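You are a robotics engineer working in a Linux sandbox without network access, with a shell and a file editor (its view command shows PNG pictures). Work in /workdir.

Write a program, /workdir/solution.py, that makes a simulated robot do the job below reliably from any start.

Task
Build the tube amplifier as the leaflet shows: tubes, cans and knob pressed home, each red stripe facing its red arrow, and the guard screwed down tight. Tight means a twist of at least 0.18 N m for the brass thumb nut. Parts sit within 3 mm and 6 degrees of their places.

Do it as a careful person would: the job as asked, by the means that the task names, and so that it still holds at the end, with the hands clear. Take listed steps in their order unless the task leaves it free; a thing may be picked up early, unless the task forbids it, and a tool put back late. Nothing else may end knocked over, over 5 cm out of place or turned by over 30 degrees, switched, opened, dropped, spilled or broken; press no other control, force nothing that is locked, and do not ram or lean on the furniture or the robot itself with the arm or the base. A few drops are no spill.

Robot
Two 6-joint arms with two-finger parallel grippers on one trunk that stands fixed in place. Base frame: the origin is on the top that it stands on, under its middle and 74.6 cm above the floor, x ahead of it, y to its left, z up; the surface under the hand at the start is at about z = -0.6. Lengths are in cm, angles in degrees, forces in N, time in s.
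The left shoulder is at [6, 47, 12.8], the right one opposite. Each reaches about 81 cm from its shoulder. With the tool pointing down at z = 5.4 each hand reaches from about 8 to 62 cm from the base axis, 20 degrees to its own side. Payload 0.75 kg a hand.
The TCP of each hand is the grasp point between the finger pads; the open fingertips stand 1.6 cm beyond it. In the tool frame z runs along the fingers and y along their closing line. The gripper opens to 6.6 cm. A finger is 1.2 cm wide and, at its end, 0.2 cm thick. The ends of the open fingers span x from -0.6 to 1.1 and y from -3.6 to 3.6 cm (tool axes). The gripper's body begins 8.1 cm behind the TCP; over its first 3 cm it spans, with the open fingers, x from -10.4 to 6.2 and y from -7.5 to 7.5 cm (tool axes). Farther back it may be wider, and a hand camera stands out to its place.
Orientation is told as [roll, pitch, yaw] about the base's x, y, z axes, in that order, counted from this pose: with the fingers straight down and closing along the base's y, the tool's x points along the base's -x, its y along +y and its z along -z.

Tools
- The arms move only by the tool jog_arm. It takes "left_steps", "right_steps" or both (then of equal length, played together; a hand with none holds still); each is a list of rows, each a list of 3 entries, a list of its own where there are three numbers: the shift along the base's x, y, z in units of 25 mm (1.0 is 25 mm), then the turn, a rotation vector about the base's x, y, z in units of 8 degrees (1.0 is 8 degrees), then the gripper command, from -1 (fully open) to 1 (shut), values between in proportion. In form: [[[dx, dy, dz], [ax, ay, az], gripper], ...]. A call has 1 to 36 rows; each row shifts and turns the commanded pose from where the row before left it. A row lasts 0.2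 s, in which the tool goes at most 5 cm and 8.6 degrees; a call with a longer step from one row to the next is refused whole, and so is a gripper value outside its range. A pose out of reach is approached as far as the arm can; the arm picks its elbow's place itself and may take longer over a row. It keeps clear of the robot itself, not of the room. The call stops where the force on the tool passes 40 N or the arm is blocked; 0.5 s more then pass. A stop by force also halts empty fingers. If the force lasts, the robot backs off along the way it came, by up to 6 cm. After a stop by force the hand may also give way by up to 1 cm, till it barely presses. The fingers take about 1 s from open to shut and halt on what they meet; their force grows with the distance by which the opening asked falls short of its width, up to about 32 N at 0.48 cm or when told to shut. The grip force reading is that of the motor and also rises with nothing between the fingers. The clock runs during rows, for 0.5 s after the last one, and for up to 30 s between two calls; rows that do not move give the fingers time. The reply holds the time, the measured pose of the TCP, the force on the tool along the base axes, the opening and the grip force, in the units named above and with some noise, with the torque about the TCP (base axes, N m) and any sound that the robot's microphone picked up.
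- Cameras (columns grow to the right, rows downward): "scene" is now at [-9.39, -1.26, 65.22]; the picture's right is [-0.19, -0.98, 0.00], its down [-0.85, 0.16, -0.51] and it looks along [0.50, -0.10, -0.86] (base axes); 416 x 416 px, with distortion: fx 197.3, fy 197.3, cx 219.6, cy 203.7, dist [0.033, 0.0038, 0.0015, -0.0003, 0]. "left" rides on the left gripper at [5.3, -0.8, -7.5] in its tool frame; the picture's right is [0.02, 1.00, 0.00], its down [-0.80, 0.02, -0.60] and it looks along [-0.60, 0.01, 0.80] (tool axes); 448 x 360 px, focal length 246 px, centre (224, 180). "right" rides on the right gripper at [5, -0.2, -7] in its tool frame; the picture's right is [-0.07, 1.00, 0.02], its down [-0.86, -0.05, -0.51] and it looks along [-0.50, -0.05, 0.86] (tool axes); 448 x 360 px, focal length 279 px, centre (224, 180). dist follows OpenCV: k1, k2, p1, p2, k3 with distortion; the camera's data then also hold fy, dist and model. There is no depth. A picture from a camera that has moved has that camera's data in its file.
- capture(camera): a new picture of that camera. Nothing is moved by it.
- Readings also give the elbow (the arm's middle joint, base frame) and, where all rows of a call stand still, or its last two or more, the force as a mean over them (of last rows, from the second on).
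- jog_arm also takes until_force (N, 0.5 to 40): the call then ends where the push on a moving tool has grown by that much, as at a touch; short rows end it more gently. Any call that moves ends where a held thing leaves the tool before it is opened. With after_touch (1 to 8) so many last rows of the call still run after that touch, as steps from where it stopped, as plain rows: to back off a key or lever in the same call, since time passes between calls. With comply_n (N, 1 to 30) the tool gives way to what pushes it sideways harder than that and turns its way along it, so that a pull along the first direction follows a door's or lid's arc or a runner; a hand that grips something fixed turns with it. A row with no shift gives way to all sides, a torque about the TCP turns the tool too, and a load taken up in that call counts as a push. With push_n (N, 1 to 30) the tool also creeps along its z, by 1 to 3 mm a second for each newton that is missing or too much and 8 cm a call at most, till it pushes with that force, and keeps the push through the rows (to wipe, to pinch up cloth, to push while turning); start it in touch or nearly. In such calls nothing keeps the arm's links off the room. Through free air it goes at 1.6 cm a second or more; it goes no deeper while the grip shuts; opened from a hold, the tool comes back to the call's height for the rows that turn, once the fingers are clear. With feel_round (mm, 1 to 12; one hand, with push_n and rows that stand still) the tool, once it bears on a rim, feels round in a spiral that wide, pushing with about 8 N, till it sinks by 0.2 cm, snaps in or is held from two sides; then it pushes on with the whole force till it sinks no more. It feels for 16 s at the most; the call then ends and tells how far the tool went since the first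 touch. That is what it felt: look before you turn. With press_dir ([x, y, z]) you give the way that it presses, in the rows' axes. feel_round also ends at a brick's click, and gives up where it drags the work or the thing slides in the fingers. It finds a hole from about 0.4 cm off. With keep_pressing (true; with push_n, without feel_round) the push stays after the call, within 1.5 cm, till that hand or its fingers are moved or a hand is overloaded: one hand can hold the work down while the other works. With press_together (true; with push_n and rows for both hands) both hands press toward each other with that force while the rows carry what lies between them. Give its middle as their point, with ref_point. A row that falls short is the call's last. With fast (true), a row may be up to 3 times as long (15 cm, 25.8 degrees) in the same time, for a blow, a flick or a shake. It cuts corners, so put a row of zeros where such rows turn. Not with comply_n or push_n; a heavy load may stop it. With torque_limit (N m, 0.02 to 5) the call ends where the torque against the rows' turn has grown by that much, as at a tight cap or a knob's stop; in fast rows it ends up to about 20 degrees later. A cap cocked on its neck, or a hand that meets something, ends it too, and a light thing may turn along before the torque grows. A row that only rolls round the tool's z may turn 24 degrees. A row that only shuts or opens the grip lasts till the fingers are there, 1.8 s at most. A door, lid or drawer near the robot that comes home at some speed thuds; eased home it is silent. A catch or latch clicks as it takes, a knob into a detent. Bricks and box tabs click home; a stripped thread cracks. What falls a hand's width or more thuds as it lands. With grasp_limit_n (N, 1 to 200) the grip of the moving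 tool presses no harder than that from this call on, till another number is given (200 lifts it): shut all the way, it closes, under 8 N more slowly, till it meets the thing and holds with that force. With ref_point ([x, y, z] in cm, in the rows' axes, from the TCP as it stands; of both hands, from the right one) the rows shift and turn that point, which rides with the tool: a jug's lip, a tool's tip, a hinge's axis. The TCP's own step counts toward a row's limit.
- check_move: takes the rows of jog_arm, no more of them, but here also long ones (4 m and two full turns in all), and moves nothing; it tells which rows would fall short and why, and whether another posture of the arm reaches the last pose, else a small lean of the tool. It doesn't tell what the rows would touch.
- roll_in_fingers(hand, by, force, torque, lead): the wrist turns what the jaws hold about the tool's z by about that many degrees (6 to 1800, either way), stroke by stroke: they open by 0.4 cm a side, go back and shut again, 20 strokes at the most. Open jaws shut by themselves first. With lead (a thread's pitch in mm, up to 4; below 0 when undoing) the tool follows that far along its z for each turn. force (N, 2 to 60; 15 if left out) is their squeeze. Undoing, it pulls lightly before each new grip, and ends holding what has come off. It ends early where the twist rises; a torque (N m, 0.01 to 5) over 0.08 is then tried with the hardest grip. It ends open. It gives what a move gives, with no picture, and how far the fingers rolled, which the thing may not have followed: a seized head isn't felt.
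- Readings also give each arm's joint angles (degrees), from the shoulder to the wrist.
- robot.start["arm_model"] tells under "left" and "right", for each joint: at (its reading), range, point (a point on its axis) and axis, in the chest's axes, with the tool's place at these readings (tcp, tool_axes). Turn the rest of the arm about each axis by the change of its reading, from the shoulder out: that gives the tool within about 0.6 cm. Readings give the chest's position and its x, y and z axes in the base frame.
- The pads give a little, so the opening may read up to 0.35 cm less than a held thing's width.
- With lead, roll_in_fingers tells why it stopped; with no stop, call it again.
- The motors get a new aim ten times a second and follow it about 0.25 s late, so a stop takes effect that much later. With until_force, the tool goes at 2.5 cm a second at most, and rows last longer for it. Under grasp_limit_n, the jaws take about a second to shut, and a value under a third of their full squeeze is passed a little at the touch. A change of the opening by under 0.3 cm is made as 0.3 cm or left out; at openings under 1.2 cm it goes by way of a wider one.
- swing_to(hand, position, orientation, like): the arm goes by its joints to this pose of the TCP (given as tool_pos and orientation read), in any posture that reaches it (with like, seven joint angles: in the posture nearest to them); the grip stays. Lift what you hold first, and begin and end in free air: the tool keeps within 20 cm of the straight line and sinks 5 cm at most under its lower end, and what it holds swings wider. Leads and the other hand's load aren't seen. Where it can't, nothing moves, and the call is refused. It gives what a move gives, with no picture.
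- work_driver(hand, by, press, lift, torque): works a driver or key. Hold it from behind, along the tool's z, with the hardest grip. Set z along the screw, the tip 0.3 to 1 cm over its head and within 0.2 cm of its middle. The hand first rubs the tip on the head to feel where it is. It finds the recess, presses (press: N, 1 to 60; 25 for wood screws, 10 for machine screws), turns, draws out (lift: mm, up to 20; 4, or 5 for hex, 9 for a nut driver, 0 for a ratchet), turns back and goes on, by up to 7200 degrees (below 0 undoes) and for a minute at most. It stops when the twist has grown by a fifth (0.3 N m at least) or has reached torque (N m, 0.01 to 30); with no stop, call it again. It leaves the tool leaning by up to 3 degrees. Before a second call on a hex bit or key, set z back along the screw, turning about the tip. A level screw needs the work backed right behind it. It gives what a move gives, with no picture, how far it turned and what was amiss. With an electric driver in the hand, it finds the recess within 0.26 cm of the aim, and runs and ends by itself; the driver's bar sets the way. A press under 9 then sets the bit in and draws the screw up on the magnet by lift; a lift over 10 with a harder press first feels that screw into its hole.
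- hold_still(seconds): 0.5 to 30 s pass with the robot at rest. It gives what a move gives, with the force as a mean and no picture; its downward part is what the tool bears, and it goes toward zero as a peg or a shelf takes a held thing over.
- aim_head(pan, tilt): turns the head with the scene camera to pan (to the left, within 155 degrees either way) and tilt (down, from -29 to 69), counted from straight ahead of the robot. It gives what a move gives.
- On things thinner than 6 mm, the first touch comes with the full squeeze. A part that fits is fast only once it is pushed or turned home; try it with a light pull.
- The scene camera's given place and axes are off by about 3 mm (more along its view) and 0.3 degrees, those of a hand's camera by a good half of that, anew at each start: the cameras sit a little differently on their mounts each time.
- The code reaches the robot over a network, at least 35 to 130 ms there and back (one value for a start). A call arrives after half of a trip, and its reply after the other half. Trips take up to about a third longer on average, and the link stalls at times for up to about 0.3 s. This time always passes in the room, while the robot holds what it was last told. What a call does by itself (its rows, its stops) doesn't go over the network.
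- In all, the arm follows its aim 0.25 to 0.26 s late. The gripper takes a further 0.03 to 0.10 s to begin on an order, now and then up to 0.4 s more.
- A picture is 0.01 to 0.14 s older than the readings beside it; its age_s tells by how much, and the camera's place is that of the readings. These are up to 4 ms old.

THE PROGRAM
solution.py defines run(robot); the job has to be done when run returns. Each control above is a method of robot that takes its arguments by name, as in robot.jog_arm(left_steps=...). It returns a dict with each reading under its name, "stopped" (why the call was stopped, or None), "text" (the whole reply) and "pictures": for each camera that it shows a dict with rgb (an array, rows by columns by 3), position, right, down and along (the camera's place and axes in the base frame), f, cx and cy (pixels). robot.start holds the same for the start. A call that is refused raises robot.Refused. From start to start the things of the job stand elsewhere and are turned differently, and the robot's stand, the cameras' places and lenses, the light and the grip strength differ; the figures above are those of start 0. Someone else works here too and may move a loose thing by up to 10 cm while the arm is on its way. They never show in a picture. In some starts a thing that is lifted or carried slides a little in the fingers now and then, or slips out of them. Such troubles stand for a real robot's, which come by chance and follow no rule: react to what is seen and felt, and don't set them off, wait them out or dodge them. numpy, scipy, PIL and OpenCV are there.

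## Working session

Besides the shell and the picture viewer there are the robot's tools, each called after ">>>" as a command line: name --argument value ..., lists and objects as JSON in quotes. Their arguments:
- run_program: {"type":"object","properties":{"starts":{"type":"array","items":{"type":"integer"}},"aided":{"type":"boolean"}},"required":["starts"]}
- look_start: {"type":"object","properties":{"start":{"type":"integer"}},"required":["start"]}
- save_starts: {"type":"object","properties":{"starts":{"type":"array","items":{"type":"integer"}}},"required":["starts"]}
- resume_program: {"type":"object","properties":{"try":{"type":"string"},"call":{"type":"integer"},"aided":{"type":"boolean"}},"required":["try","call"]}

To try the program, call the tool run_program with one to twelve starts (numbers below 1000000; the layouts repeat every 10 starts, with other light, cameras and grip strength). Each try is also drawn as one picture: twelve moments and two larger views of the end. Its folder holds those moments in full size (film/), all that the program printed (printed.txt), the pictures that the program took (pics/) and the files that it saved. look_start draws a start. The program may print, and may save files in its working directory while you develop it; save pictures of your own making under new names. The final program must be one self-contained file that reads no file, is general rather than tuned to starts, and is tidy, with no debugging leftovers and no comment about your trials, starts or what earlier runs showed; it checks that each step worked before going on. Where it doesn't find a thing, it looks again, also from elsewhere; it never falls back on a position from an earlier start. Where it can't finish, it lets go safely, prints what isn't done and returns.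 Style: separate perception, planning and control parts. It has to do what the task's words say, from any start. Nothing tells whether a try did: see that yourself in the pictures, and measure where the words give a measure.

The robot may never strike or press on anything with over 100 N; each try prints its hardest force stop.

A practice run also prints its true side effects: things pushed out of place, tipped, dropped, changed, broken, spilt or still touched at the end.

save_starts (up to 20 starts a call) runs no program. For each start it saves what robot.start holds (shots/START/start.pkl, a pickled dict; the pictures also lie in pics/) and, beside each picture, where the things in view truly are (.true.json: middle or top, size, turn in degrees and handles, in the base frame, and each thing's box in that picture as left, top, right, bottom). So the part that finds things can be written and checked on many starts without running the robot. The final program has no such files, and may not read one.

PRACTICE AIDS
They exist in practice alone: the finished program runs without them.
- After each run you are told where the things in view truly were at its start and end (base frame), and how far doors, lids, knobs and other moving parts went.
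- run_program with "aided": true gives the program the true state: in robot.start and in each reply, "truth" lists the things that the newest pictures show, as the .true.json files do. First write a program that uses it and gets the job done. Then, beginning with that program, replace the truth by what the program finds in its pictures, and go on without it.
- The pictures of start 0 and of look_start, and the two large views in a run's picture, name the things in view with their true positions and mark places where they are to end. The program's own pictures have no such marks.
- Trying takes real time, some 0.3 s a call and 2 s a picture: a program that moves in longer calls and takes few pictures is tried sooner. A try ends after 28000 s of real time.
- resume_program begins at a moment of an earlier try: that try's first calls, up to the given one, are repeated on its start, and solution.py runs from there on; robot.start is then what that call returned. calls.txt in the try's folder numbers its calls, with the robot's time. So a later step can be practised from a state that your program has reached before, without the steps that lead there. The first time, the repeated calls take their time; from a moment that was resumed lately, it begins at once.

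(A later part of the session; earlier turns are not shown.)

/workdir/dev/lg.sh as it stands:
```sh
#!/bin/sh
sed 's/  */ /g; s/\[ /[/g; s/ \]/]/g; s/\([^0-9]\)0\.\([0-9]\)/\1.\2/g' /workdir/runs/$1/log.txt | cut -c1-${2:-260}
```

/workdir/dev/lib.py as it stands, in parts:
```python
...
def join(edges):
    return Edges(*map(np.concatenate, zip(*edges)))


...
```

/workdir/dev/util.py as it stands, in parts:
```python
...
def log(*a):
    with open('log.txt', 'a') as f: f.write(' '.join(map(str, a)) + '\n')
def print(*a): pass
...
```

>>> run_program --starts '[50,51,52,53,64,65,56,67,68,59,61,63]' --aided true

```text
start 50: the program ran to its end; ended at 3016 s after 1667 calls; force stops 0; side effects: none; picture: runs/029_start50/film.png
truly, at the start (base frame, cm): amplifier chassis middle [41.1, -12.3, 8.8], turned 102.0 degrees; guard pillar middle [47.3, -33.2, 5.5], turned -23.0 degrees; guard pillar middle [49.8, -38.2, 5.5], turned 105.0 degrees; tube guard middle [28.1, -37.3, 2.0], turned 92.0 degrees; large vacuum tube middle [45.4, 13.0, 1.9], turned 160.0 degrees; large vacuum tube middle [41.4, 25.6, 1.9], turned -1.0 degrees; small vacuum tube middle [23.5, 0.7, 1.4], turned -48.0 degrees; small vacuum tube middle [18.9, 14.1, 0.4], turned 175.0 degrees; capacitor can middle [48.6, 7.9, 1.6], turned 26.0 degrees; capacitor can middle [24.8, -8.6, 1.6], turned 79.0 degrees; brass thumb nut middle [23.9, -43.5, 1.2], turned -147.0 degrees; brass thumb nut middle [20.5, -14.8, 0.2], turned -1.0 degrees; volume knob middle [15.7, 18.8, 0.3], turned 43.0 degrees; amplifier project board middle [38.1, -10.8, 0.9], turned -88.0 degrees; amplifier leaflet middle [66.6, 5.3, 12.3], turned -90.0 degrees; duster middle [33.9, -66.9,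 0.9], its own corners [[28.1, -65.1, 0.6], [29.0, -73.2, -0.5], [41.8, -60.1, -0.5], [36.3, -53.1, -0.3]], 32% lying open
truly, at the end (base frame, cm): amplifier chassis middle [39.4, -11.5, 8.8], turned 108.0 degrees; guard pillar middle [36.6, -1.2, 10.5], turned -90.0 degrees; guard pillar middle [43.1, -21.5, 10.5], turned 104.0 degrees; tube guard middle [39.9, -11.3, 15.8], turned 108.0 degrees; large vacuum tube middle [40.7, -14.0, 9.7], turned 107.0 degrees; large vacuum tube middle [39.0, -8.7, 9.7], turned 107.0 degrees; small vacuum tube middle [42.0, -18.2, 8.6], turned 163.0 degrees; small vacuum tube middle [37.7, -4.6, 8.6], turned 30.0 degrees; capacitor can middle [37.0, -21.1, 8.4], turned 104.0 degrees; capacitor can middle [31.9, -5.1, 8.3], turned -39.0 degrees; brass thumb nut middle [36.6, -1.2, 16.9], turned -62.0 degrees; brass thumb nut middle [43.1, -21.5, 16.9], turned -64.0 degrees; volume knob middle [45.0, -9.7, 6.5], turned -178.0 degrees; purple band t-shirt middle [31.0, 48.5, 3.8], its own corners (two of the hem, then the upper outer ends) [[17.9, 48.1, -0.1], [31.6, 51.0, -0.4], [21.1, 35.9, -0.5], [22.8, 54.6, -0.5]], the middle of its top edge [43.9, 46.0, -0.1], 13% lying open; duster middle [33.9, -66.9, 0.9], its own corners [[28.1, -65.1, 0.6], [29.0, -73.2, -0.5], [41.8, -60.1, -0.5], [36.3, -53.1, -0.3]], 32% lying open

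start 51: the program ran to its end; ended at 3342 s after 1843 calls; force stops 0; side effects: none; picture: runs/029_start51/film.png
truly, at the start (base frame, cm): amplifier chassis middle [37.2, 10.9, 9.0], turned 156.0 degrees; guard pillar middle [41.0, -14.2, 5.7], turned 109.0 degrees; guard pillar middle [45.6, -18.6, 5.7], turned -167.0 degrees; tube guard middle [23.6, -18.2, 2.2], turned 90.0 degrees; large vacuum tube middle [42.3, 25.3, 2.1], turned 79.0 degrees; large vacuum tube middle [40.3, 43.5, 2.1], turned -29.0 degrees; small vacuum tube middle [14.5, 30.4, 0.6], turned 51.0 degrees; small vacuum tube middle [23.8, 23.6, 1.6], turned -83.0 degrees; capacitor can middle [38.5, 36.8, 1.8], turned -142.0 degrees; capacitor can middle [15.6, 25.8, 0.7], turned 139.0 degrees; brass thumb nut middle [14.9, -22.4, 0.3], turned -30.0 degrees; brass thumb nut middle [31.4, -19.8, 1.3], turned -70.0 degrees; volume knob middle [13.3, 10.2, 0.4], turned 10.0 degrees; duster middle [28.4, -47.8, 1.0], its own corners [[22.7, -45.7, 0.7], [23.2, -53.9, -0.4], [36.5, -41.2, -0.4], [31.3, -34.0, -0.2]], 32% lying open; amplifier project board middle [34.6, 8.2, 1.0], turned -90.0 degrees; amplifier leaflet middle [63.8, 24.4, 13.5], turned -91.0 degrees
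truly, at the end (base frame, cm): amplifier chassis middle [37.2, 11.3, 9.0], turned 156.0 degrees; guard pillar middle [27.6, 16.1, 10.7], turned 96.0 degrees; guard pillar middle [47.2, 7.4, 10.7], turned 167.0 degrees; tube guard middle [37.4, 11.7, 16.1], turned 156.0 degrees; large vacuum tube middle [34.8, 12.9, 9.9], turned 156.0 degrees; large vacuum tube middle [39.9, 10.6, 9.9], turned 156.0 degrees; small vacuum tube middle [43.9, 8.9, 8.8], turned 55.0 degrees; small vacuum tube middle [30.8, 14.7, 8.8], turned -60.0 degrees; capacitor can middle [42.8, 3.2, 8.4], turned 93.0 degrees; capacitor can middle [27.3, 10.0, 8.5], turned 40.0 degrees; brass thumb nut middle [47.2, 7.4, 17.2], turned -142.0 degrees; brass thumb nut middle [27.5, 16.1, 17.2], turned 3.0 degrees; volume knob middle [39.6, 16.8, 6.7], turned 23.0 degrees; duster middle [28.4, -47.8, 1.0], its own corners [[22.7, -45.7, 0.7], [23.2, -53.9, -0.4], [36.5, -41.2, -0.4], [31.3, -34.0, -0.2]], 32% lying open; purple band t-shirt middle [29.4, 67.7, 3.9], its own corners (two of the hem, then the upper outer ends) [[16.4, 67.8, 0.0], [30.2, 70.2, -0.3], [19.2, 55.5, -0.4], [21.5, 74.1, -0.4]], the middle of its top edge [42.3, 64.8, 0.0], 13% lying open

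start 52: the program ran to its end; ended at 3245 s after 1750 calls; force stops 0; side effects: none; picture: runs/029_start52/film.png
truly, at the start (base frame, cm): amplifier chassis middle [40.1, 6.2, 8.4], turned -95.0 degrees; guard pillar middle [42.8, -17.5, 5.3], turned 75.0 degrees; guard pillar middle [41.1, -22.3, 5.3], turned 106.0 degrees; tube guard middle [24.6, -18.4, 2.1], turned 86.0 degrees; large vacuum tube middle [44.3, 28.0, 1.9], turned -92.0 degrees; large vacuum tube middle [47.9, 36.8, 1.9], turned 128.0 degrees; small vacuum tube middle [20.5, 18.2, 0.8], turned -106.0 degrees; small vacuum tube middle [26.8, 18.9, 1.5], turned -173.0 degrees; capacitor can middle [42.2, 23.6, 1.7], turned -29.0 degrees; capacitor can middle [19.6, 26.8, 0.8], turned 109.0 degrees; brass thumb nut middle [15.3, 0.1, 0.3], turned 156.0 degrees; brass thumb nut middle [26.1, 1.9, 1.3], turned 43.0 degrees; volume knob middle [22.0, 6.0, 1.4], turned -142.0 degrees; amplifier project board middle [37.0, 5.2, 1.0], turned -95.0 degrees; amplifier leaflet middle [68.5, 19.3, 12.7], turned -95.0 degrees
truly, at the end (base frame, cm): amplifier chassis middle [39.0, 5.8, 8.4], turned -98.0 degrees; guard pillar middle [39.9, 15.7, 10.0], turned -7.0 degrees; guard pillar middle [37.1, -3.9, 10.0], turned 97.0 degrees; tube guard middle [38.5, 5.9, 15.0], turned 82.0 degrees; large vacuum tube middle [38.1, 3.3, 9.3], turned -96.0 degrees; large vacuum tube middle [38.9, 8.5, 9.3], turned -99.0 degrees; small vacuum tube middle [37.6, -0.7, 8.2], turned -42.0 degrees; small vacuum tube middle [39.4, 12.5, 8.2], turned 134.0 degrees; capacitor can middle [42.6, -2.6, 7.9], turned -79.0 degrees; capacitor can middle [44.8, 13.0, 7.9], turned 27.0 degrees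; brass thumb nut middle [37.1, -4.0, 16.0], turned -18.0 degrees; brass thumb nut middle [39.9, 15.8, 16.0], turned 115.0 degrees; volume knob middle [33.5, 6.6, 6.3], turned -46.0 degrees; duster middle [26.3, -50.0, 1.1], its own corners [[20.7, -47.5, 0.8], [20.6, -55.7, -0.3], [34.8, -44.2, -0.3], [30.2, -36.6, -0.2]], 32% lying open; purple band t-shirt middle [36.8, 64.9, 4.0], its own corners (two of the hem, then the upper outer ends) [[23.8, 66.1, 0.0], [37.8, 67.3, -0.2], [25.5, 53.6, -0.3], [29.5, 72.0, -0.3]], the middle of its top edge [49.3, 61.0, 0.1], 13% lying open

start 53: the program ran to its end; ended at 3052 s after 1698 calls; force stops 0; side effects: none; picture: runs/029_start53/film.png
truly, at the start (base frame, cm): amplifier chassis middle [37.6, 17.2, 8.7], turned -92.0 degrees; guard pillar middle [40.2, -2.8, 5.5], turned 65.0 degrees; guard pillar middle [43.8, -11.2, 5.5], turned -150.0 degrees; tube guard middle [22.9, -8.1, 2.0], turned 88.0 degrees; large vacuum tube middle [43.7, 54.0, 1.9], turned -40.0 degrees; large vacuum tube middle [45.5, 43.7, 1.9], turned 22.0 degrees; small vacuum tube middle [21.6, 24.9, 1.4], turned -79.0 degrees; small vacuum tube middle [17.3, 56.2, 0.5], turned 149.0 degrees; capacitor can middle [39.8, 32.8, 1.6], turned -24.0 degrees; capacitor can middle [20.1, 20.5, 1.6], turned -100.0 degrees; brass thumb nut middle [15.6, -8.4, 0.2], turned 134.0 degrees; brass thumb nut middle [14.1, 7.7, 0.2], turned -42.0 degrees; volume knob middle [16.1, 31.7, 0.3], turned -7.0 degrees; duster middle [26.3, -38.4, 0.9], its own corners [[20.6, -36.1, 0.7], [20.9, -44.2, -0.5], [34.7, -32.1, -0.5], [29.7, -24.7, -0.3]], 32% lying open; amplifier project board middle [34.7, 17.3, 0.9], turned -92.0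 degrees; amplifier leaflet middle [65.5, 37.1, 11.8], turned -93.0 degrees
truly, at the end (base frame, cm): amplifier chassis middle [37.0, 17.5, 8.7], turned -92.0 degrees; guard pillar middle [36.8, 28.1, 10.4], turned -34.0 degrees; guard pillar middle [36.2, 7.0, 10.4], turned -163.0 degrees; tube guard middle [36.4, 17.5, 15.7], turned 88.0 degrees; large vacuum tube middle [36.4, 14.8, 9.6], turned -91.0 degrees; large vacuum tube middle [36.6, 20.3, 9.6], turned -92.0 degrees; small vacuum tube middle [36.7, 24.6, 8.5], turned -35.0 degrees; small vacuum tube middle [36.3, 10.5, 8.5], turned -36.0 degrees; capacitor can middle [41.8, 9.1, 8.2], turned 57.0 degrees; capacitor can middle [42.3, 25.7, 8.2], turned 100.0 degrees; brass thumb nut middle [36.2, 7.0, 16.7], turned -40.0 degrees; brass thumb nut middle [36.8, 28.1, 16.7], turned -143.0 degrees; volume knob middle [31.2, 17.7, 6.5], turned 39.0 degrees; duster middle [26.3, -38.4, 0.9], its own corners [[20.6, -36.1, 0.7], [20.9, -44.2, -0.5], [34.7, -32.1, -0.5], [29.7, -24.7, -0.3]], 32% lying open; purple band t-shirt middle [32.0, 77.0, 3.8], its own corners (two of the hem, then the upper outer ends) [[19.0, 77.6, -0.1], [32.9, 79.4, -0.4], [21.2, 65.2, -0.5], [24.4, 83.7, -0.5]], the middle of its top edge [44.7, 73.6, -0.1], 13% lying open; amplifier project board middle [34.7, 17.3, 0.9], turned -92.0 degrees

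start 64: the program ran to its end; ended at 3425 s after 1821 calls; force stops 0; side effects: none; picture: runs/029_start64/film.png
truly, at the start (base frame, cm): amplifier chassis middle [40.2, 12.2, 8.4], turned -85.0 degrees; guard pillar middle [45.1, -14.6, 5.2], turned -15.0 degrees; guard pillar middle [43.5, -21.6, 5.2], turned -178.0 degrees; tube guard middle [26.5, -17.4, 1.8], turned 87.0 degrees; large vacuum tube middle [43.9, 31.0, 1.7], turned 31.0 degrees; large vacuum tube middle [41.0, 47.1, 1.6], turned 131.0 degrees; small vacuum tube middle [17.2, 19.8, 0.3], turned -140.0 degrees; small vacuum tube middle [15.2, 28.8, 0.3], turned -14.0 degrees; capacitor can middle [46.4, 35.9, 1.5], turned -68.0 degrees; capacitor can middle [18.1, 15.4, 0.5], turned -1.0 degrees; brass thumb nut middle [38.2, -28.1, 1.0], turned -40.0 degrees; brass thumb nut middle [32.1, -20.4, 1.0], turned 139.0 degrees; volume knob middle [24.0, 10.1, 1.1], turned 81.0 degrees; amplifier project board middle [36.9, 7.7, 0.7], turned -90.0 degrees; amplifier leaflet middle [66.2, 25.9, 13.0], turned -90.0 degrees
truly, at the end (base frame, cm): amplifier chassis middle [39.8, 12.2, 8.4], turned -87.0 degrees; guard pillar middle [38.8, 22.5, 10.0], turned -61.0 degrees; guard pillar middle [39.8, 1.8, 10.0], turned 162.0 degrees; tube guard middle [39.2, 12.2, 15.2], turned 93.0 degrees; large vacuum tube middle [39.4, 9.5, 9.3], turned -87.0 degrees; large vacuum tube middle [39.2, 14.8, 9.3], turned -86.0 degrees; small vacuum tube middle [39.7, 5.2, 8.2], turned 9.0 degrees; small vacuum tube middle [39.0, 19.0, 8.2], turned -164.0 degrees; capacitor can middle [45.2, 4.3, 7.9], turned -29.0 degrees; brass thumb nut middle [38.8, 22.4, 16.2], turned -139.0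 degrees; brass thumb nut middle [39.8, 1.8, 16.2], turned 161.0 degrees; volume knob middle [34.1, 11.9, 6.2], turned 160.0 degrees; duster middle [30.9, -48.2, 0.8], its own corners [[25.1, -46.2, 0.5], [25.8, -54.4, -0.6], [39.0, -41.7, -0.6], [33.7, -34.5, -0.5]], 32% lying open; purple band t-shirt middle [31.6, 67.2, 3.7], its own corners (two of the hem, then the upper outer ends) [[18.5, 67.3, -0.3], [32.4, 69.7, -0.5], [21.4, 55.0, -0.6], [23.7, 73.6, -0.6]], the middle of its top edge [44.5, 64.4, -0.2], 13% lying open

start 65: the program ran to its end; ended at 2719 s after 1461 calls; force stops 0; side effects: none; picture: runs/029_start65/film.png
truly, at the start (base frame, cm): amplifier chassis middle [40.9, -8.7, 8.7], turned -86.0 degrees; guard pillar middle [46.6, -27.9, 5.4], turned -93.0 degrees; guard pillar middle [45.2, -37.8, 5.4], turned -92.0 degrees; tube guard middle [26.3, -33.8, 1.9], turned 90.0 degrees; large vacuum tube middle [43.8, 29.1, 1.8], turned -81.0 degrees; large vacuum tube middle [48.2, 13.3, 1.8], turned 85.0 degrees; small vacuum tube middle [19.0, 6.4, 0.8], turned -86.0 degrees; small vacuum tube middle [17.0, -9.4, 0.3], turned -76.0 degrees; capacitor can middle [42.9, 21.8, 1.5], turned 48.0 degrees; capacitor can middle [24.9, -9.3, 1.5], turned -101.0 degrees; brass thumb nut middle [17.9, -15.0, 0.1], turned -152.0 degrees; brass thumb nut middle [35.1, -40.6, 1.1], turned 2.0 degrees; volume knob middle [18.3, 3.2, 0.2], turned -13.0 degrees; amplifier project board middle [37.5, -7.7, 0.8], turned -90.0 degrees; amplifier leaflet middle [66.5, 11.6, 13.3], turned -89.0 degrees
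truly, at the end (base frame, cm): amplifier chassis middle [40.6, -8.6, 8.7], turned -87.0 degrees; guard pillar middle [40.6, -19.4, 10.4], turned -75.0 degrees; guard pillar middle [39.5, 2.0, 10.4], turned 167.0 degrees; tube guard middle [40.1, -8.6, 15.8], turned 93.0 degrees; large vacuum tube middle [39.9, -5.9, 9.7], turned -85.0 degrees; large vacuum tube middle [40.2, -11.4, 9.7], turned -86.0 degrees; small vacuum tube middle [40.5, -15.8, 8.5], turned 41.0 degrees; small vacuum tube middle [39.6, -1.5, 8.5], turned -6.0 degrees; capacitor can middle [45.2, 0.1, 8.2], turned -8.0 degrees; capacitor can middle [46.2, -16.7, 8.2], turned -20.0 degrees; brass thumb nut middle [39.4, 2.1, 16.8], turned -89.0 degrees; brass thumb nut middle [40.7, -19.3, 16.8], turned -53.0 degrees; volume knob middle [34.6, -9.0, 6.4], turned -42.0 degrees; purple band t-shirt middle [32.6, 51.8, 3.6], its own corners (two of the hem, then the upper outer ends) [[19.5, 51.9, -0.3], [33.4, 54.2, -0.6], [22.3, 39.6, -0.6], [24.7, 58.3, -0.6]], the middle of its top edge [45.4, 48.9, -0.2], 13% lying open; duster middle [31.1, -63.7, 0.8], its own corners [[25.4, -61.6, 0.5], [25.9, -69.7, -0.7], [39.2, -57.1, -0.7], [34.0, -49.9, -0.5]], 32% lying open

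start 56: the program ran to its end; ended at 2903 s after 1586 calls; force stops 0; side effects: none; picture: runs/029_start56/film.png
truly, at the start (base frame, cm): amplifier chassis middle [44.0, 18.8, 9.0], turned -77.0 degrees; guard pillar middle [45.8, -5.1, 5.8], turned -138.0 degrees; guard pillar middle [43.5, -11.1, 5.8], turned 70.0 degrees; tube guard middle [23.8, -7.9, 2.4], turned -94.0 degrees; large vacuum tube middle [45.7, 42.5, 2.3], turned 171.0 degrees; large vacuum tube middle [51.6, 38.1, 2.3], turned -28.0 degrees; small vacuum tube middle [23.4, 37.7, 0.8], turned -167.0 degrees; small vacuum tube middle [18.1, 56.7, 0.8], turned -14.0 degrees; capacitor can middle [49.2, 50.1, 2.0], turned 66.0 degrees; capacitor can middle [23.2, 59.2, 1.0], turned 112.0 degrees; brass thumb nut middle [19.3, -8.6, 1.6], turned -132.0 degrees; brass thumb nut middle [24.0, 14.4, 1.6], turned -154.0 degrees; volume knob middle [19.7, 36.8, 0.7], turned -107.0 degrees; duster middle [25.6, -39.5, 1.3], its own corners [[20.1, -36.7, 1.1], [19.7, -44.9, -0.1], [34.4, -34.0, -0.1], [30.1, -26.2, 0.1]], 32% lying open; purple band t-shirt middle [41.0, 75.0, 4.2], its own corners (two of the hem, then the upper outer ends) [[28.0, 76.7, 0.3], [42.0, 77.3, 0.0], [29.2, 64.1, -0.1], [33.9, 82.3, -0.1]], the middle of its top edge [53.3, 70.5, 0.3], 13% lying open; amplifier project board middle [38.5, 15.2, 1.3], turned -99.0 degrees
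truly, at the end (base frame, cm): amplifier chassis middle [43.6, 19.2, 9.0], turned -79.0 degrees; guard pillar middle [41.0, 29.3, 10.6], turned 143.0 degrees; guard pillar middle [45.1, 9.0, 10.6], turned 21.0 degrees; tube guard middle [43.1, 19.2, 15.8], turned -79.0 degrees; large vacuum tube middle [43.6, 16.5, 9.9], turned -79.0 degrees; large vacuum tube middle [42.6, 21.8, 9.9], turned -79.0 degrees; small vacuum tube middle [44.5, 12.3, 8.7], turned -68.0 degrees; small vacuum tube middle [41.8, 25.9, 8.7], turned -125.0 degrees; capacitor can middle [50.1, 12.2, 8.4], turned -163.0 degrees; capacitor can middle [46.9, 28.2, 8.5], turned -156.0 degrees; brass thumb nut middle [45.1, 8.9, 16.8], turned 130.0 degrees; brass thumb nut middle [41.1, 29.3, 16.8], turned 69.0 degrees; volume knob middle [37.9, 18.1, 6.8], turned 131.0 degrees; duster middle [25.6, -39.5, 1.3], its own corners [[20.1, -36.7, 1.1], [19.7, -44.9, -0.1], [34.4, -34.0, -0.1], [30.1, -26.2, 0.1]], 32% lying open; purple band t-shirt middle [41.0, 75.0, 4.2], its own corners (two of the hem, then the upper outer ends) [[28.0, 76.6, 0.4], [42.0, 77.3, 0.0], [29.2, 64.1, -0.1], [33.9, 82.3, -0.1]], the middle of its top edge [53.3, 70.5, 0.3], 13% lying open; amplifier project board middle [38.5, 15.2, 1.3], turned -99.0 degrees

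start 67: the program ran to its end; ended at 3392 s after 1791 calls; force stops 0; side effects: none; picture: runs/029_start67/film.png
truly, at the start (base frame, cm): amplifier chassis middle [39.6, 7.5, 8.4], turned -88.0 degrees; guard pillar middle [46.5, -17.7, 5.3], turned -43.0 degrees; guard pillar middle [44.4, -21.4, 5.3], turned 165.0 degrees; tube guard middle [27.7, -18.6, 2.0], turned 91.0 degrees; large vacuum tube middle [44.7, 42.8, 1.8], turned -6.0 degrees; large vacuum tube middle [36.8, 31.6, 5.0], turned 45.0 degrees; small vacuum tube middle [12.0, 24.5, 0.5], turned 2.0 degrees; small vacuum tube middle [21.3, 5.5, 1.0], turned -142.0 degrees; capacitor can middle [44.2, 32.2, 1.6], turned -136.0 degrees; capacitor can middle [18.9, 9.8, 0.7], turned -129.0 degrees; brass thumb nut middle [18.4, -23.3, 0.3], turned 5.0 degrees; brass thumb nut middle [20.6, -5.0, 0.3], turned -40.0 degrees; volume knob middle [22.5, 41.9, 0.9], turned -41.0 degrees; duster middle [31.5, -50.3, 1.0], its own corners [[25.8, -48.2, 0.7], [26.3, -56.4, -0.4], [39.7, -43.8, -0.4], [34.5, -36.6, -0.2]], 32% lying open; amplifier project board middle [38.3, 5.6, 0.9], turned -91.0 degrees
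truly, at the end (base frame, cm): amplifier chassis middle [39.4, 7.3, 8.4], turned -90.0 degrees; guard pillar middle [38.8, -2.8, 9.9], turned -40.0 degrees; guard pillar middle [38.9, 17.3, 9.9], turned 28.0 degrees; tube guard middle [38.9, 7.3, 15.0], turned 89.0 degrees; large vacuum tube middle [38.9, 4.7, 9.3], turned -89.0 degrees; large vacuum tube middle [38.9, 9.9, 9.3], turned -89.0 degrees; small vacuum tube middle [38.8, 0.6, 8.1], turned 79.0 degrees; small vacuum tube middle [39.0, 14.0, 8.1], turned 11.0 degrees; capacitor can middle [44.1, -0.7, 7.9], turned 77.0 degrees; capacitor can middle [44.3, 15.1, 7.9], turned -94.0 degrees; brass thumb nut middle [38.8, -2.8, 16.0], turned -31.0 degrees; brass thumb nut middle [39.0, 17.3, 16.0], turned 23.0 degrees; volume knob middle [33.8, 7.3, 6.2], turned 97.0 degrees; duster middle [31.5, -50.3, 1.0], its own corners [[25.8, -48.2, 0.7], [26.3, -56.4, -0.4], [39.7, -43.8, -0.4], [34.5, -36.6, -0.2]], 32% lying open; purple band t-shirt middle [33.9, 65.1, 3.9], its own corners (two of the hem, then the upper outer ends) [[20.8, 65.3, 0.0], [34.7, 67.6, -0.3], [23.4, 53.0, -0.4], [26.0, 71.7, -0.4]], the middle of its top edge [46.7, 62.1, 0.0], 13% lying open

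start 68: the program ran to its end; ended at 3620 s after 2123 calls; force stops 1, the hardest at 40 N; side effects: none; picture: runs/029_start68/film.png
truly, at the start (base frame, cm): amplifier chassis middle [42.5, 6.3, 8.8], turned 104.0 degrees; guard pillar middle [48.2, -17.3, 5.6], turned -92.0 degrees; guard pillar middle [46.4, -23.6, 5.6], turned 92.0 degrees; tube guard middle [28.3, -23.7, 2.2], turned 93.0 degrees; large vacuum tube middle [40.4, 28.4, 2.1], turned 159.0 degrees; large vacuum tube middle [42.6, 36.8, 2.1], turned 171.0 degrees; small vacuum tube middle [23.8, 16.1, 1.6], turned -112.0 degrees; small vacuum tube middle [19.1, 20.6, 1.1], turned -32.0 degrees; capacitor can middle [34.7, 22.7, 3.8], turned -25.0 degrees; capacitor can middle [17.2, 34.5, 0.8], turned -110.0 degrees; brass thumb nut middle [39.9, -18.0, 1.3], turned 167.0 degrees; brass thumb nut middle [33.2, -33.5, 1.3], turned 33.0 degrees; volume knob middle [15.4, 25.6, 0.5], turned -108.0 degrees; duster middle [34.3, -53.7, 1.1], its own corners [[28.4, -51.9, 0.8], [29.4, -60.0, -0.3], [42.0, -46.8, -0.3], [36.4, -39.8, -0.2]], 32% lying open; purple band t-shirt middle [29.6, 61.7, 4.0], its own corners (two of the hem, then the upper outer ends) [[16.6, 61.1, 0.0], [30.3, 64.2, -0.2], [19.9, 49.0, -0.3], [21.4, 67.7, -0.3]], the middle of its top edge [42.6, 59.4, 0.1], 13% lying open; amplifier leaflet middle [66.6, 17.4, 12.7], turned -89.0 degrees
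truly, at the end (base frame, cm): amplifier chassis middle [41.7, 5.5, 8.8], turned 98.0 degrees; guard pillar middle [40.7, 16.0, 10.4], turned 102.0 degrees; guard pillar middle [43.6, -4.8, 10.4], turned 67.0 degrees; tube guard middle [42.2, 5.5, 15.7], turned 98.0 degrees; large vacuum tube middle [41.8, 8.2, 9.7], turned 99.0 degrees; large vacuum tube middle [42.5, 2.9, 9.7], turned 99.0 degrees; small vacuum tube middle [43.1, -1.4, 8.6], turned 139.0 degrees; small vacuum tube middle [41.2, 12.5, 8.6], turned -162.0 degrees; capacitor can middle [37.8, -3.3, 8.3], turned -33.0 degrees; capacitor can middle [35.6, 13.0, 8.3], turned -78.0 degrees; brass thumb nut middle [40.7, 15.9, 16.7], turned -6.0 degrees; brass thumb nut middle [43.5, -4.8, 16.7], turned -174.0 degrees; volume knob middle [47.4, 6.3, 6.6], turned -43.0 degrees; purple band t-shirt middle [29.6, 61.7, 4.0], its own corners (two of the hem, then the upper outer ends) [[16.6, 61.1, 0.0], [30.3, 64.2, -0.2], [19.9, 49.0, -0.3], [21.4, 67.7, -0.3]], the middle of its top edge [42.6, 59.4, 0.1], 13% lying open; duster middle [34.3, -53.7, 1.1], its own corners [[28.4, -51.9, 0.8], [29.4, -60.0, -0.3], [42.0, -46.8, -0.3], [36.4, -39.8, -0.2]], 32% lying open

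start 59: the program ran to its end; ended at 3094 s after 1664 calls; force stops 0; side effects: none; picture: runs/029_start59/film.png
truly, at the start (base frame, cm): amplifier chassis middle [37.5, 4.9, 9.4], turned -90.0 degrees; guard pillar middle [44.3, -14.8, 6.1], turned 106.0 degrees; guard pillar middle [39.6, -21.8, 6.1], turned 22.0 degrees; tube guard middle [22.2, -19.1, 2.5], turned -104.0 degrees; large vacuum tube middle [36.8, 22.0, 2.4], turned -96.0 degrees; large vacuum tube middle [39.4, 34.6, 2.4], turned -25.0 degrees; small vacuum tube middle [23.0, 16.1, 1.9], turned -15.0 degrees; small vacuum tube middle [15.7, 17.1, 0.9], turned 174.0 degrees; capacitor can middle [42.5, 25.9, 2.1], turned 150.0 degrees; capacitor can middle [9.2, 31.2, 1.1], turned -167.0 degrees; brass thumb nut middle [27.0, -23.3, 1.7], turned 10.0 degrees; brass thumb nut middle [13.3, -20.0, 0.7], turned 105.0 degrees; volume knob middle [16.9, 25.5, 0.8], turned -159.0 degrees; duster middle [26.0, -48.5, 1.4], its own corners [[20.3, -46.2, 1.1], [20.5, -54.4, -0.1], [34.3, -42.4, -0.1], [29.4, -34.9, 0.1]], 32% lying open; purple band t-shirt middle [32.3, 66.8, 4.2], its own corners (two of the hem, then the upper outer ends) [[19.2, 67.4, 0.3], [33.2, 69.2, 0.1], [21.4, 55.0, 0.0], [24.7, 73.5, 0.0]], the middle of its top edge [45.0, 63.3, 0.4], 13% lying open; amplifier leaflet middle [64.4, 23.3, 13.2], turned -95.0 degrees
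truly, at the end (base frame, cm): amplifier chassis middle [37.0, 4.8, 9.4], turned -91.0 degrees; guard pillar middle [36.3, -6.0, 11.1], turned 133.0 degrees; guard pillar middle [36.7, 15.6, 11.1], turned -38.0 degrees; tube guard middle [36.5, 4.8, 16.5], turned 89.0 degrees; large vacuum tube middle [36.5, 2.0, 10.4], turned -91.0 degrees; large vacuum tube middle [36.6, 7.6, 10.4], turned -90.0 degrees; small vacuum tube middle [36.7, 12.0, 9.2], turned 123.0 degrees; small vacuum tube middle [36.3, -2.4, 9.2], turned 54.0 degrees; capacitor can middle [42.4, 13.1, 8.9], turned 17.0 degrees; capacitor can middle [42.0, -3.9, 8.8], turned -176.0 degrees; brass thumb nut middle [36.8, 15.6, 17.6], turned 110.0 degrees; brass thumb nut middle [36.3, -6.0, 17.6], turned 109.0 degrees; volume knob middle [31.0, 4.9, 7.1], turned -165.0 degrees; duster middle [26.0, -48.5, 1.4], its own corners [[20.3, -46.2, 1.1], [20.5, -54.4, -0.1], [34.3, -42.4, -0.1], [29.4, -34.9, 0.1]], 32% lying open; purple band t-shirt middle [32.3, 66.8, 4.2], its own corners (two of the hem, then the upper outer ends) [[19.2, 67.4, 0.3], [33.2, 69.2, 0.1], [21.4, 55.0, 0.0], [24.7, 73.5, 0.0]], the middle of its top edge [45.0, 63.3, 0.4], 13% lying open

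start 61: the program ran to its end; ended at 3372 s after 1948 calls; force stops 0; side effects: none; picture: runs/029_start61/film.png
truly, at the start (base frame, cm): amplifier chassis middle [37.2, 10.9, 9.0], turned 156.0 degrees; guard pillar middle [41.0, -14.2, 5.7], turned 109.0 degrees; guard pillar middle [45.6, -18.6, 5.7], turned -167.0 degrees; tube guard middle [23.6, -18.2, 2.2], turned 90.0 degrees; large vacuum tube middle [42.3, 25.3, 2.1], turned 79.0 degrees; large vacuum tube middle [40.3, 43.5, 2.1], turned -29.0 degrees; small vacuum tube middle [14.5, 30.4, 0.6], turned 51.0 degrees; small vacuum tube middle [23.8, 23.6, 1.6], turned -83.0 degrees; capacitor can middle [38.5, 36.8, 1.8], turned -142.0 degrees; capacitor can middle [15.6, 25.8, 0.7], turned 139.0 degrees; brass thumb nut middle [14.9, -22.4, 0.3], turned -30.0 degrees; brass thumb nut middle [31.4, -19.8, 1.3], turned -70.0 degrees; volume knob middle [13.3, 10.2, 0.4], turned 10.0 degrees; duster middle [28.4, -47.8, 1.0], its own corners [[22.7, -45.7, 0.7], [23.2, -53.9, -0.4], [36.5, -41.2, -0.4], [31.3, -34.0, -0.2]], 32% lying open; purple band t-shirt middle [29.4, 67.7, 3.9], its own corners (two of the hem, then the upper outer ends) [[16.4, 67.8, 0.0], [30.2, 70.2, -0.3], [19.2, 55.5, -0.4], [21.5, 74.1, -0.4]], the middle of its top edge [42.3, 64.8, 0.0], 13% lying open; amplifier leaflet middle [63.8, 24.4, 13.5], turned -91.0 degrees
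truly, at the end (base frame, cm): amplifier chassis middle [37.0, 11.0, 9.0], turned 157.0 degrees; guard pillar middle [27.4, 15.8, 10.7], turned 94.0 degrees; guard pillar middle [47.1, 7.2, 10.7], turned 168.0 degrees; tube guard middle [37.2, 11.5, 16.1], turned 156.0 degrees; large vacuum tube middle [34.7, 12.6, 9.9], turned 156.0 degrees; large vacuum tube middle [39.8, 10.4, 9.9], turned 161.0 degrees; small vacuum tube middle [43.8, 8.6, 8.8], turned 55.0 degrees; small vacuum tube middle [30.6, 14.4, 8.8], turned -60.0 degrees; capacitor can middle [42.7, 2.9, 8.4], turned 93.0 degrees; capacitor can middle [27.2, 9.7, 8.4], turned -171.0 degrees; brass thumb nut middle [47.1, 7.2, 17.2], turned -105.0 degrees; brass thumb nut middle [27.4, 15.8, 17.2], turned 1.0 degrees; volume knob middle [39.4, 16.5, 6.7], turned -102.0 degrees; duster middle [28.4, -47.8, 1.0], its own corners [[22.7, -45.7, 0.7], [23.2, -53.9, -0.4], [36.5, -41.2, -0.4], [31.3, -34.0, -0.2]], 32% lying open; purple band t-shirt middle [29.4, 67.7, 3.9], its own corners (two of the hem, then the upper outer ends) [[16.4, 67.8, 0.0], [30.2, 70.2, -0.3], [19.2, 55.5, -0.4], [21.5, 74.1, -0.4]], the middle of its top edge [42.3, 64.8, 0.0], 13% lying open

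start 63: the program ran to its end; ended at 3107 s after 1782 calls; force stops 1, the hardest at 40 N; side effects: none; picture: runs/029_start63/film.png
truly, at the start (base frame, cm): amplifier chassis middle [37.6, 17.2, 8.7], turned -92.0 degrees; guard pillar middle [40.2, -2.8, 5.5], turned 65.0 degrees; guard pillar middle [43.8, -11.2, 5.5], turned -150.0 degrees; tube guard middle [22.9, -8.1, 2.0], turned 88.0 degrees; large vacuum tube middle [43.7, 54.0, 1.9], turned -40.0 degrees; large vacuum tube middle [45.5, 43.7, 1.9], turned 22.0 degrees; small vacuum tube middle [21.6, 24.9, 1.4], turned -79.0 degrees; small vacuum tube middle [17.3, 56.2, 0.5], turned 149.0 degrees; capacitor can middle [39.8, 32.8, 1.6], turned -24.0 degrees; capacitor can middle [20.1, 20.5, 1.6], turned -100.0 degrees; brass thumb nut middle [15.6, -8.4, 0.2], turned 134.0 degrees; brass thumb nut middle [14.1, 7.7, 0.2], turned -42.0 degrees; volume knob middle [16.1, 31.7, 0.3], turned -7.0 degrees; duster middle [26.3, -38.4, 0.9], its own corners [[20.6, -36.1, 0.7], [20.9, -44.2, -0.5], [34.7, -32.1, -0.5], [29.7, -24.7, -0.3]], 32% lying open; amplifier project board middle [34.7, 17.3, 0.9], turned -92.0 degrees; amplifier leaflet middle [65.5, 37.1, 11.8], turned -93.0 degrees
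truly, at the end (base frame, cm): amplifier chassis middle [37.3, 17.3, 8.7], turned -94.0 degrees; guard pillar middle [37.7, 27.7, 10.4], turned -35.0 degrees; guard pillar middle [36.0, 6.8, 10.4], turned -163.0 degrees; tube guard middle [36.8, 17.3, 15.7], turned 85.0 degrees; large vacuum tube middle [36.6, 14.6, 9.6], turned -93.0 degrees; large vacuum tube middle [37.0, 20.0, 9.6], turned -95.0 degrees; small vacuum tube middle [37.4, 24.3, 8.5], turned -20.0 degrees; small vacuum tube middle [36.3, 10.3, 8.5], turned -40.0 degrees; capacitor can middle [41.7, 8.6, 8.2], turned 59.0 degrees; brass thumb nut middle [36.0, 6.8, 16.7], turned -14.0 degrees; brass thumb nut middle [37.6, 27.8, 16.7], turned -161.0 degrees; volume knob middle [31.5, 17.7, 6.5], turned 37.0 degrees; duster middle [26.3, -38.4, 0.9], its own corners [[20.6, -36.1, 0.7], [20.9, -44.2, -0.5], [34.7, -32.1, -0.5], [29.7, -24.7, -0.3]], 32% lying open; purple band t-shirt middle [32.0, 77.0, 3.8], its own corners (two of the hem, then the upper outer ends) [[19.0, 77.6, -0.1], [32.9, 79.4, -0.4], [21.2, 65.2, -0.5], [24.4, 83.7, -0.5]], the middle of its top edge [44.7, 73.6, -0.1], 13% lying open; amplifier project board middle [34.7, 17.3, 0.9], turned -92.0 degrees; amplifier leaflet middle [65.5, 37.1, 11.8], turned -93.0 degrees
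```

```bash
cd /workdir; for d in runs/029_*; do echo "$(basename $d) $(grep -E '^(END)' $d/log.txt) snaps $(grep -c '# snap' $d/log.txt) $(grep '# snap' $d/log.txt | grep -vc jog_arm)"; grep -E '^(SETBACK|Trace)' $d/log.txt | cut -c1-170; grep '^   #' $d/log.txt | grep -v 'check\|# snap\|torque' | cut -c1-150 | head -5; done
```

```text
029_start50 END 1667 3016.4 [] snaps 7 0
029_start51 END 1843 3341.7 [] snaps 7 0
029_start52 END 1750 3244.5 [] snaps 7 0
SETBACK 613 66 the right arm cannot reach its goal ['insert', 'enter', 'feel', 'above', 'posture']
SETBACK 1382 152 the thumb nut by V1 is not home ['secure']
029_start53 END 1698 3052.1 [] snaps 7 0
   # 665 jog_arm 1225.7 left hand out of reach, approached as far as the arm can: row 22 (row 22: the arm can't take that pose from this posture; shor
029_start56 END 1586 2903.1 [] snaps 7 0
029_start59 END 1664 3094.3 [] snaps 7 0
029_start61 END 1948 3372.3 [] snaps 7 0
029_start63 END 1782 3107.1 [] snaps 7 0
SETBACK 275 26 the left arm found no free way ['bring', 'pass_on', 'park', 'travel']
SETBACK 521 57 the large tube was not seen in the left hand ['bring', 'pass_on']
   # 847 jog_arm 1483.0 stopped in row 4 (right hand): the force on the tool passed its limit at 40 N (the readings are from after the stop); the comm
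029_start64 END 1821 3425.3 [] snaps 7 0
029_start65 END 1461 2719.3 [] snaps 7 0
029_start67 END 1791 3391.5 [] snaps 7 0
SETBACK 596 66 the small tube was not seen in the right hand ['bring', 'pass_on']
SETBACK 613 69 the small tube was not seen in the right hand ['bring', 'pass_on']
SETBACK 662 75 the small tube was not seen in the right hand ['bring', 'pass_on']
029_start68 END 2123 3620.3 [] snaps 7 0
   # 631 jog_arm 1098.4 stopped in row 3 (right hand): the force on the tool passed its limit at 40 N (the readings are from after the stop); the comm
```

View /workdir/runs/029_start65/film.png

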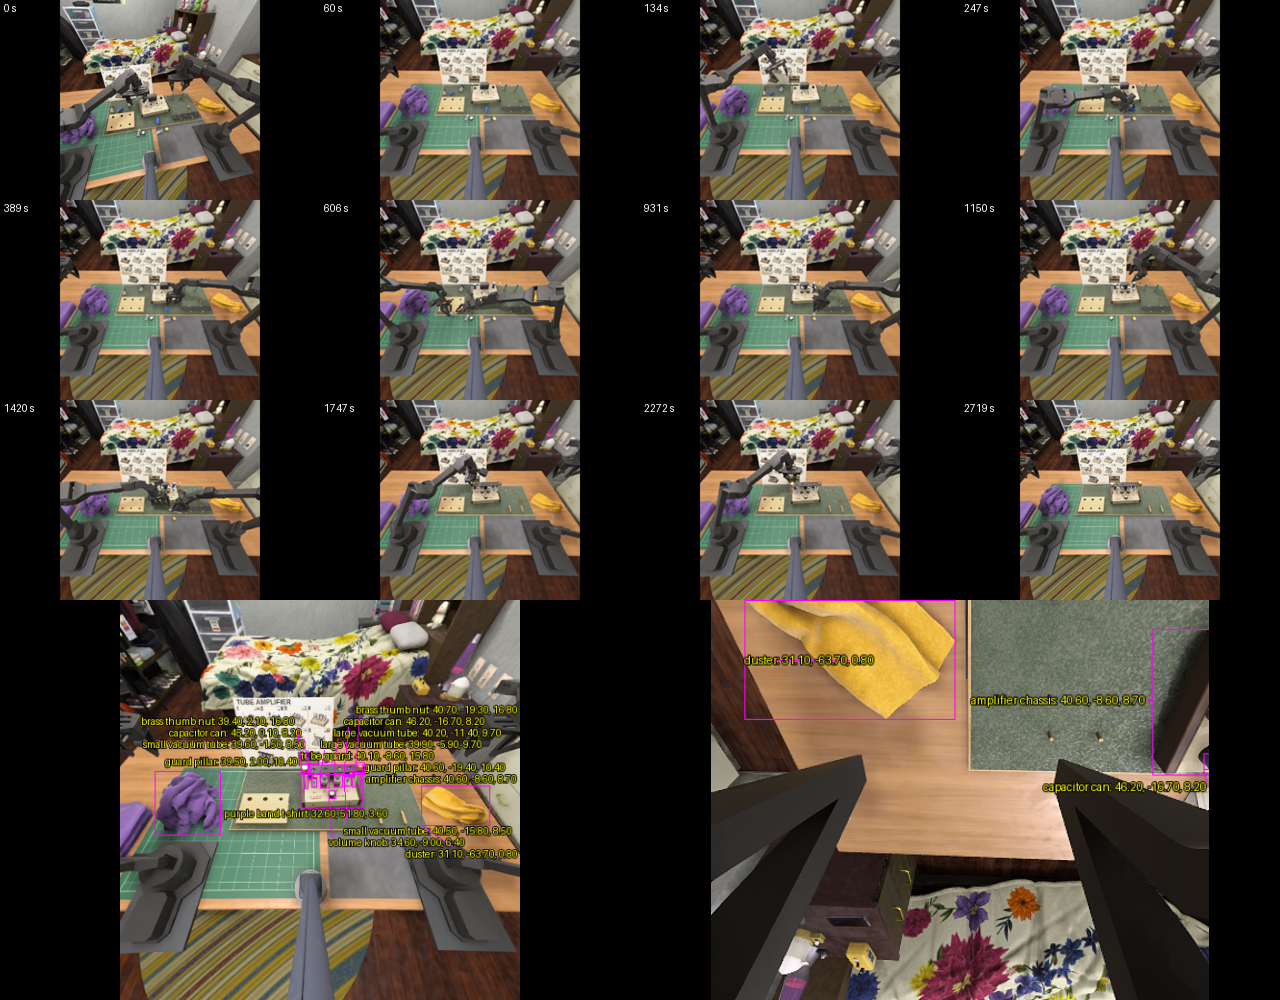

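```bash
cd /workdir; grep -h '^   #' runs/029_*/log.txt | grep -v 'check\|# snap' | sed 's/[0-9.]\+/N/g' | cut -c1-170 | sort | uniq -c | sort -rn | head -8; sh dev/lg.sh 029_start52 140 | grep -B22 "cannot reach" | grep -v "dip\|hover\|chassis"; sh dev/lg.sh 029_start52 140 | grep -B6 -A3 "not home"; for r in 63 68; do sh dev/lg.sh 029_start$r 140 | grep -B1 -A3 "passed its limit" | cut -c1-100; done
```

```text
     22    # N jog_arm N stopped in row N (left hand): the torque grew by the amount asked; the commanded pose is now the measured one
      8    # N jog_arm N stopped in row N (right hand): the torque grew by the amount asked; the commanded pose is now the measured one
      2    # N jog_arm N stopped in row N (right hand): the force on the tool passed its limit at N N (the readings are from after the stop); the commanded pose is now the measur
      1    # N jog_arm N left hand out of reach, approached as far as the arm can: row N (row N: the arm can't take that pose from this posture; short by N cm and N degrees)
 stripe .01 [[-1. .7]]
 hold 93 [.04 -0. .19 .27 -1.06 -.08] .6 .61 .88 .69 2 err [-.1 .1 0. -.3] [-.1 .1 .2 -1.4]
 stripe .52 [[-3.1 1.]]
 stripe .53 [[-4.4 .6]]
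 seating cost 2.5
 rim [-.51 .47 .61] T[-.3 0. .9] t1 y0
 felt False [.01 0. .61] T[.2 -.5 .9] t2 y0
 felt False [.18 .03 .61] T[.3 -.5 .9] t0 y0
 felt False [-.11 .12 .6] T[.1 -.4 .9] t1 y0
 felt False [-.06 -.16 .59] T[.1 -.7 .9] t1 y-1
 hold 96 [.08 -.02 -.37 .2 -4.99 -.05] .34 .14 .48 .5 2 err [-.1 0. .3 -.7] [-.2 0. 0. 3.9]
SETBACK 613 66 the right arm cannot reach its goal ['insert', 'enter', 'feel', 'above', 'posture']
 turn .29 [0. .01 -.12] [-0. -.03 -.14] [.02 -.02 -.17] [0. -.1 0. -0. -.1] T[-.2 0. 0.] t0 y-144
 screwed True T[-.2 0. 0.] t0 y-144
 chassis [-.1 -.17 -.02 0. .01 .08] .52 75 C[39.9, 6.4] -94.0 W[40.8 6.6 5.1] -94.8
 chassis again (array([-.12, -.23, -.02, -0. , 0. , .83]), np.float64(.8), 612) C[39.9, 6.4] -94.0 W[40.8 6.6 5.1] -94.8
 confirm 1.05 [-.1 .01 -.1] 5
 misfit [.1 -.1 4.61] T[-0. -0. 0.] t0 y-144
SETBACK 1382 152 the thumb nut by V1 is not home ['secure']
 chassis [-.04 -.06 0. .01 -.02 .14] .83 95 C[39.9, 6.4] -94.0 W[40.6 6.7 5.1] -94.0
 screw left 270.0 0 [41. 21. 72. 0. 87. 132.]
 nut [.07 -.02 -.01] .42 38 [-.04 -0. -.12]
 felt True [-.01 -.08 .39] T[0. -.2 .4] t2 y56
 # 847 jog_arm 1483.0 stopped in row 4 (right hand): the force on the tool passed its limit at 40 N 
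 dip 0:3/0 0:3/0 0:5/0 1:7/0 2:7/0 3:9/12 9:7/17 12:7/12 15:10/3 18:10/9 i 4 [-1. 0. 1.]
 hold 140 [-.1 0. .25 -0. .24 .01] .37 .0 .32 .0 2 err [-0. -0. -.1 -1.5] [-.1 -0. .2 -1.8]
 pushed [.05 -.16 .06] T[0. -.1 .3] t3 y57
 felt True [-.09 -.04 .15] T[-.1 -.1 .1] t3 y39
 # 631 jog_arm 1098.4 stopped in row 3 (right hand): the force on the tool passed its limit at 40 N 
 dip 0:0/0 0:-1/0 1:-1/0 3:-1/3 6:0/7 6:3/8 9:4/9 15:4/10 16:6/13 19:7/14 i 4 [9. 9. 7.]
 hold 102 [.1 .01 .03 -.18 -.13 .05] .0 .2 .0 .34 2 err [-.1 0. .1 -3.9] [.1 0. .1 -4.]
 pushed [-.03 -.23 .05] T[0. -.1 .1] t5 y39
```

```bash
cd /workdir; cat > dev/tw.py <<'E'
import glob,re,sys
for f in sorted(glob.glob(f'/workdir/runs/{sys.argv[1]}_*/log.txt')):
    out=[];tw=None;n=0
    for l in open(f):
        if l.startswith('  screw '): out.append('\n '+f.split('/')[3][-2:]+' '+' '.join(l.split()[1:4])); n=0
        if l.startswith('      tw'):
            p=[tuple(map(int,x.split('/'))) for x in l.split()[1:]]; b=max(p,key=sum); tw=f'{b[0]}/{b[1]}'
        if l.startswith('    turn'):
            y=re.search(r' y(-?\d+)',l); y=y and y[1]; n+=1
            if tw: out.append(f'({last}) '*(not was)+f'{tw}>{y}')
            was=tw; last=f'{n}:{y}'; tw=None
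        if l.startswith('  screwed'): out.append(l.split()[1])
        if 'skipped' in l: out.append('s')
    print(*out,end='')
print()
E
python3 dev/tw.py 029
```

```text
 50 right 270.0 0 (9:-167) 24/38>-172 18/19>-172 13/20>-172 25/35>-172 True 
 50 right 110.0 6 s s s s s (22:-166) 30/35>-170 14/18>-170 14/18>-170 15/17>-170 29/32>-170 True
 51 left 55.0 11 s s (35:76) 23/38>64 20/24>63 s 20/17>62 23/30>61 True 
 51 left 270.0 0 (8:-151) 28/33>-152 25/36>-153 True
 52 left 270.0 0 (10:-139) 26/35>-142 29/34>-144 True 
 52 left 270.0 0 (1:-145) 12/21>-145 20/16>-145 12/23>-145 12/23>-146 20/40>-147 22/34>-147 True 
 52 right 270.0 2 (10:86) 27/36>81 26/35>80 True
 53 left 270.0 0 (9:-51) 26/27>-52 22/29>-52 True 
 53 left 270.0 0 (9:56) 20/19>56 12/20>56 18/16>56 23/33>52 22/28>52 True
 56 left 270.0 0 s (8:153) 20/28>149 26/37>147 True 
 56 left 270.0 3 s (8:-143) 27/35>-150 25/36>-151 True
 59 left 270.0 0 (9:-155) 33/28>-158 33/28>-159 True 
 59 right 270.0 0 (9:-157) 29/33>-159 28/34>-160 True
 61 left 55.0 10 s s (35:126) 22/29>101 11/26>101 15/26>100 17/22>100 21/23>100 21/20>99 20/25>99 (43:99) 22/27>99 15/25>99 19/24>98 19/28>98 True 
 61 left 270.0 0 (8:-155) 30/30>-155 27/36>-156 True
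 63 left 270.0 0 (9:-63) 31/30>-64 24/38>-66 True 
 63 left 270.0 0 (9:88) 13/18>87 15/26>84 17/19>84 25/23>81 24/28>80 True
 64 left 270.0 0 (9:-44) 16/21>-45 27/34>-52 14/22>-52 22/19>-52 23/23>-51 True 
 64 left 80.0 7 (17:62) 7/6>26 s s (29:-102) 27/37>-111 23/29>-112 True
 65 left 105.0 6 s s (21:3) 28/36>-2 27/35>-3 True 
 65 right 270.0 0 (8:40) 27/34>34 25/36>34 True
 67 left 270.0 0 (8:118) 16/24>118 17/21>117 16/20>117 14/20>117 24/21>117 12/22>116 16/20>116 (16:116) 16/22>116 20/20>116 19/26>115 18/27>115 17/21>115 15/26>114 20/28>114 (24:114) 21/28>114 22/27>113 True 
 67 right 270.0 3 (8:62) 18/31>60 22/29>59 True
 68 right 50.0 12 s s s (36:104) 31/37>92 20/25>92 18/25>92 15/18>92 18/24>91 20/26>91 23/21>91 (44:89) 23/28>89 17/26>89 13/26>88 18/27>88 22/33>88 True 
 68 left 270.0 0 (7:-101) 25/35>-102 27/40>-104 True
```

```bash
cd /workdir; sh dev/lg.sh 029_start50 200 | grep -A1 "^ tw" | grep -v "^--" | head -8;  sh dev/lg.sh 029_start67 200 | grep -A1 "^ tw" | grep -v "^--" | head -12; for d in runs/029_*; do echo -n "$(grep -m1 '  shut' $d/log.txt | awk '{print $3}') "; done
```

```text
 tw 8/8 2/6 16/23 16/27 20/24 22/27 19/31 25/31 28/31 24/38
 turn .24 [-.02 .01 .1] [-.01 .01 .1] [-.02 .01 .1] [0. -.1 .2 -0. -.2] T[-.2 -.1 -0.] t0 y-172
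 tw 14/22 18/19 12/20 9/5
 turn .09 [.01 .02 .11] [.02 .01 .11] [.04 .03 .11] [-0. .1 -.1 -0. .1] T[-.2 -.1 -0.] t0 y-172
 tw 13/20 16/17 9/18 9/13
 turn .09 [.01 .04 .09] [-0. .03 .09] [-.01 .03 .09] [-0. -0. -0. .1 0.] T[-.2 -.1 -0.] t0 y-172
 tw 11/12 13/15 7/4 9/11 17/21 21/28 22/27 23/32 23/33 25/35
 turn .25 [.05 0. -.04] [.04 .04 -.03] [.18 .07 -.02] [-.1 .1 -.2 -.2 -0.] T[-.2 -.1 -0.] t0 y-172
 tw 13/23 16/24 20/19 15/20 13/23 13/15
 turn .13 [.04 .02 .04] [.03 0. .04] [.01 0. .04] [0. 0. -0. -.1 .1] T[0. -0. -.1] t0 y118
 tw 13/17 17/21 13/17 16/19 10/14
 turn .1 [-.05 -0. .02] [-.06 -.01 .02] [-.07 -.03 .02] [-0. -0. 0. -0. -0.] T[0. -0. -.1] t0 y117
 tw 10/16 16/20 10/15
 turn .1 [-.01 -.01 -.01] [.06 -0. -0.] [.11 -.01 0.] [-0. 0. 0. .2 -.1] T[0. -0. -.1] t0 y117
 tw 14/17 13/19 14/20 12/18 12/12 12/13 9/8
 turn .09 [.02 .04 -.04] [-.02 .02 .01] [-.04 -.01 .02] [-.1 0. -0. 0. -0.] T[0. -0. -.1] t0 y117
 tw 15/7 24/21 21/21 20/16 16/18
 turn .16 [-.02 -.01 -.02] [.05 -.01 -.02] [.08 -.02 -.02] [-0. -0. 0. .1 -.1] T[0. -0. -.1] t0 y117
 tw 8/13 12/18 12/22 9/21 10/18 8/19 5/14
 turn .05 [.01 -0. -.06] [.01 -.01 -.06] [.02 -.02 -.06] [-0. 0. -0. .1 -0.] T[0. -0. -.1] t0 y116
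32.8 28.7 31.2 33.1 33.1 32.9 30.3 32.9 32.9 33.0 26.6 33.5 
```

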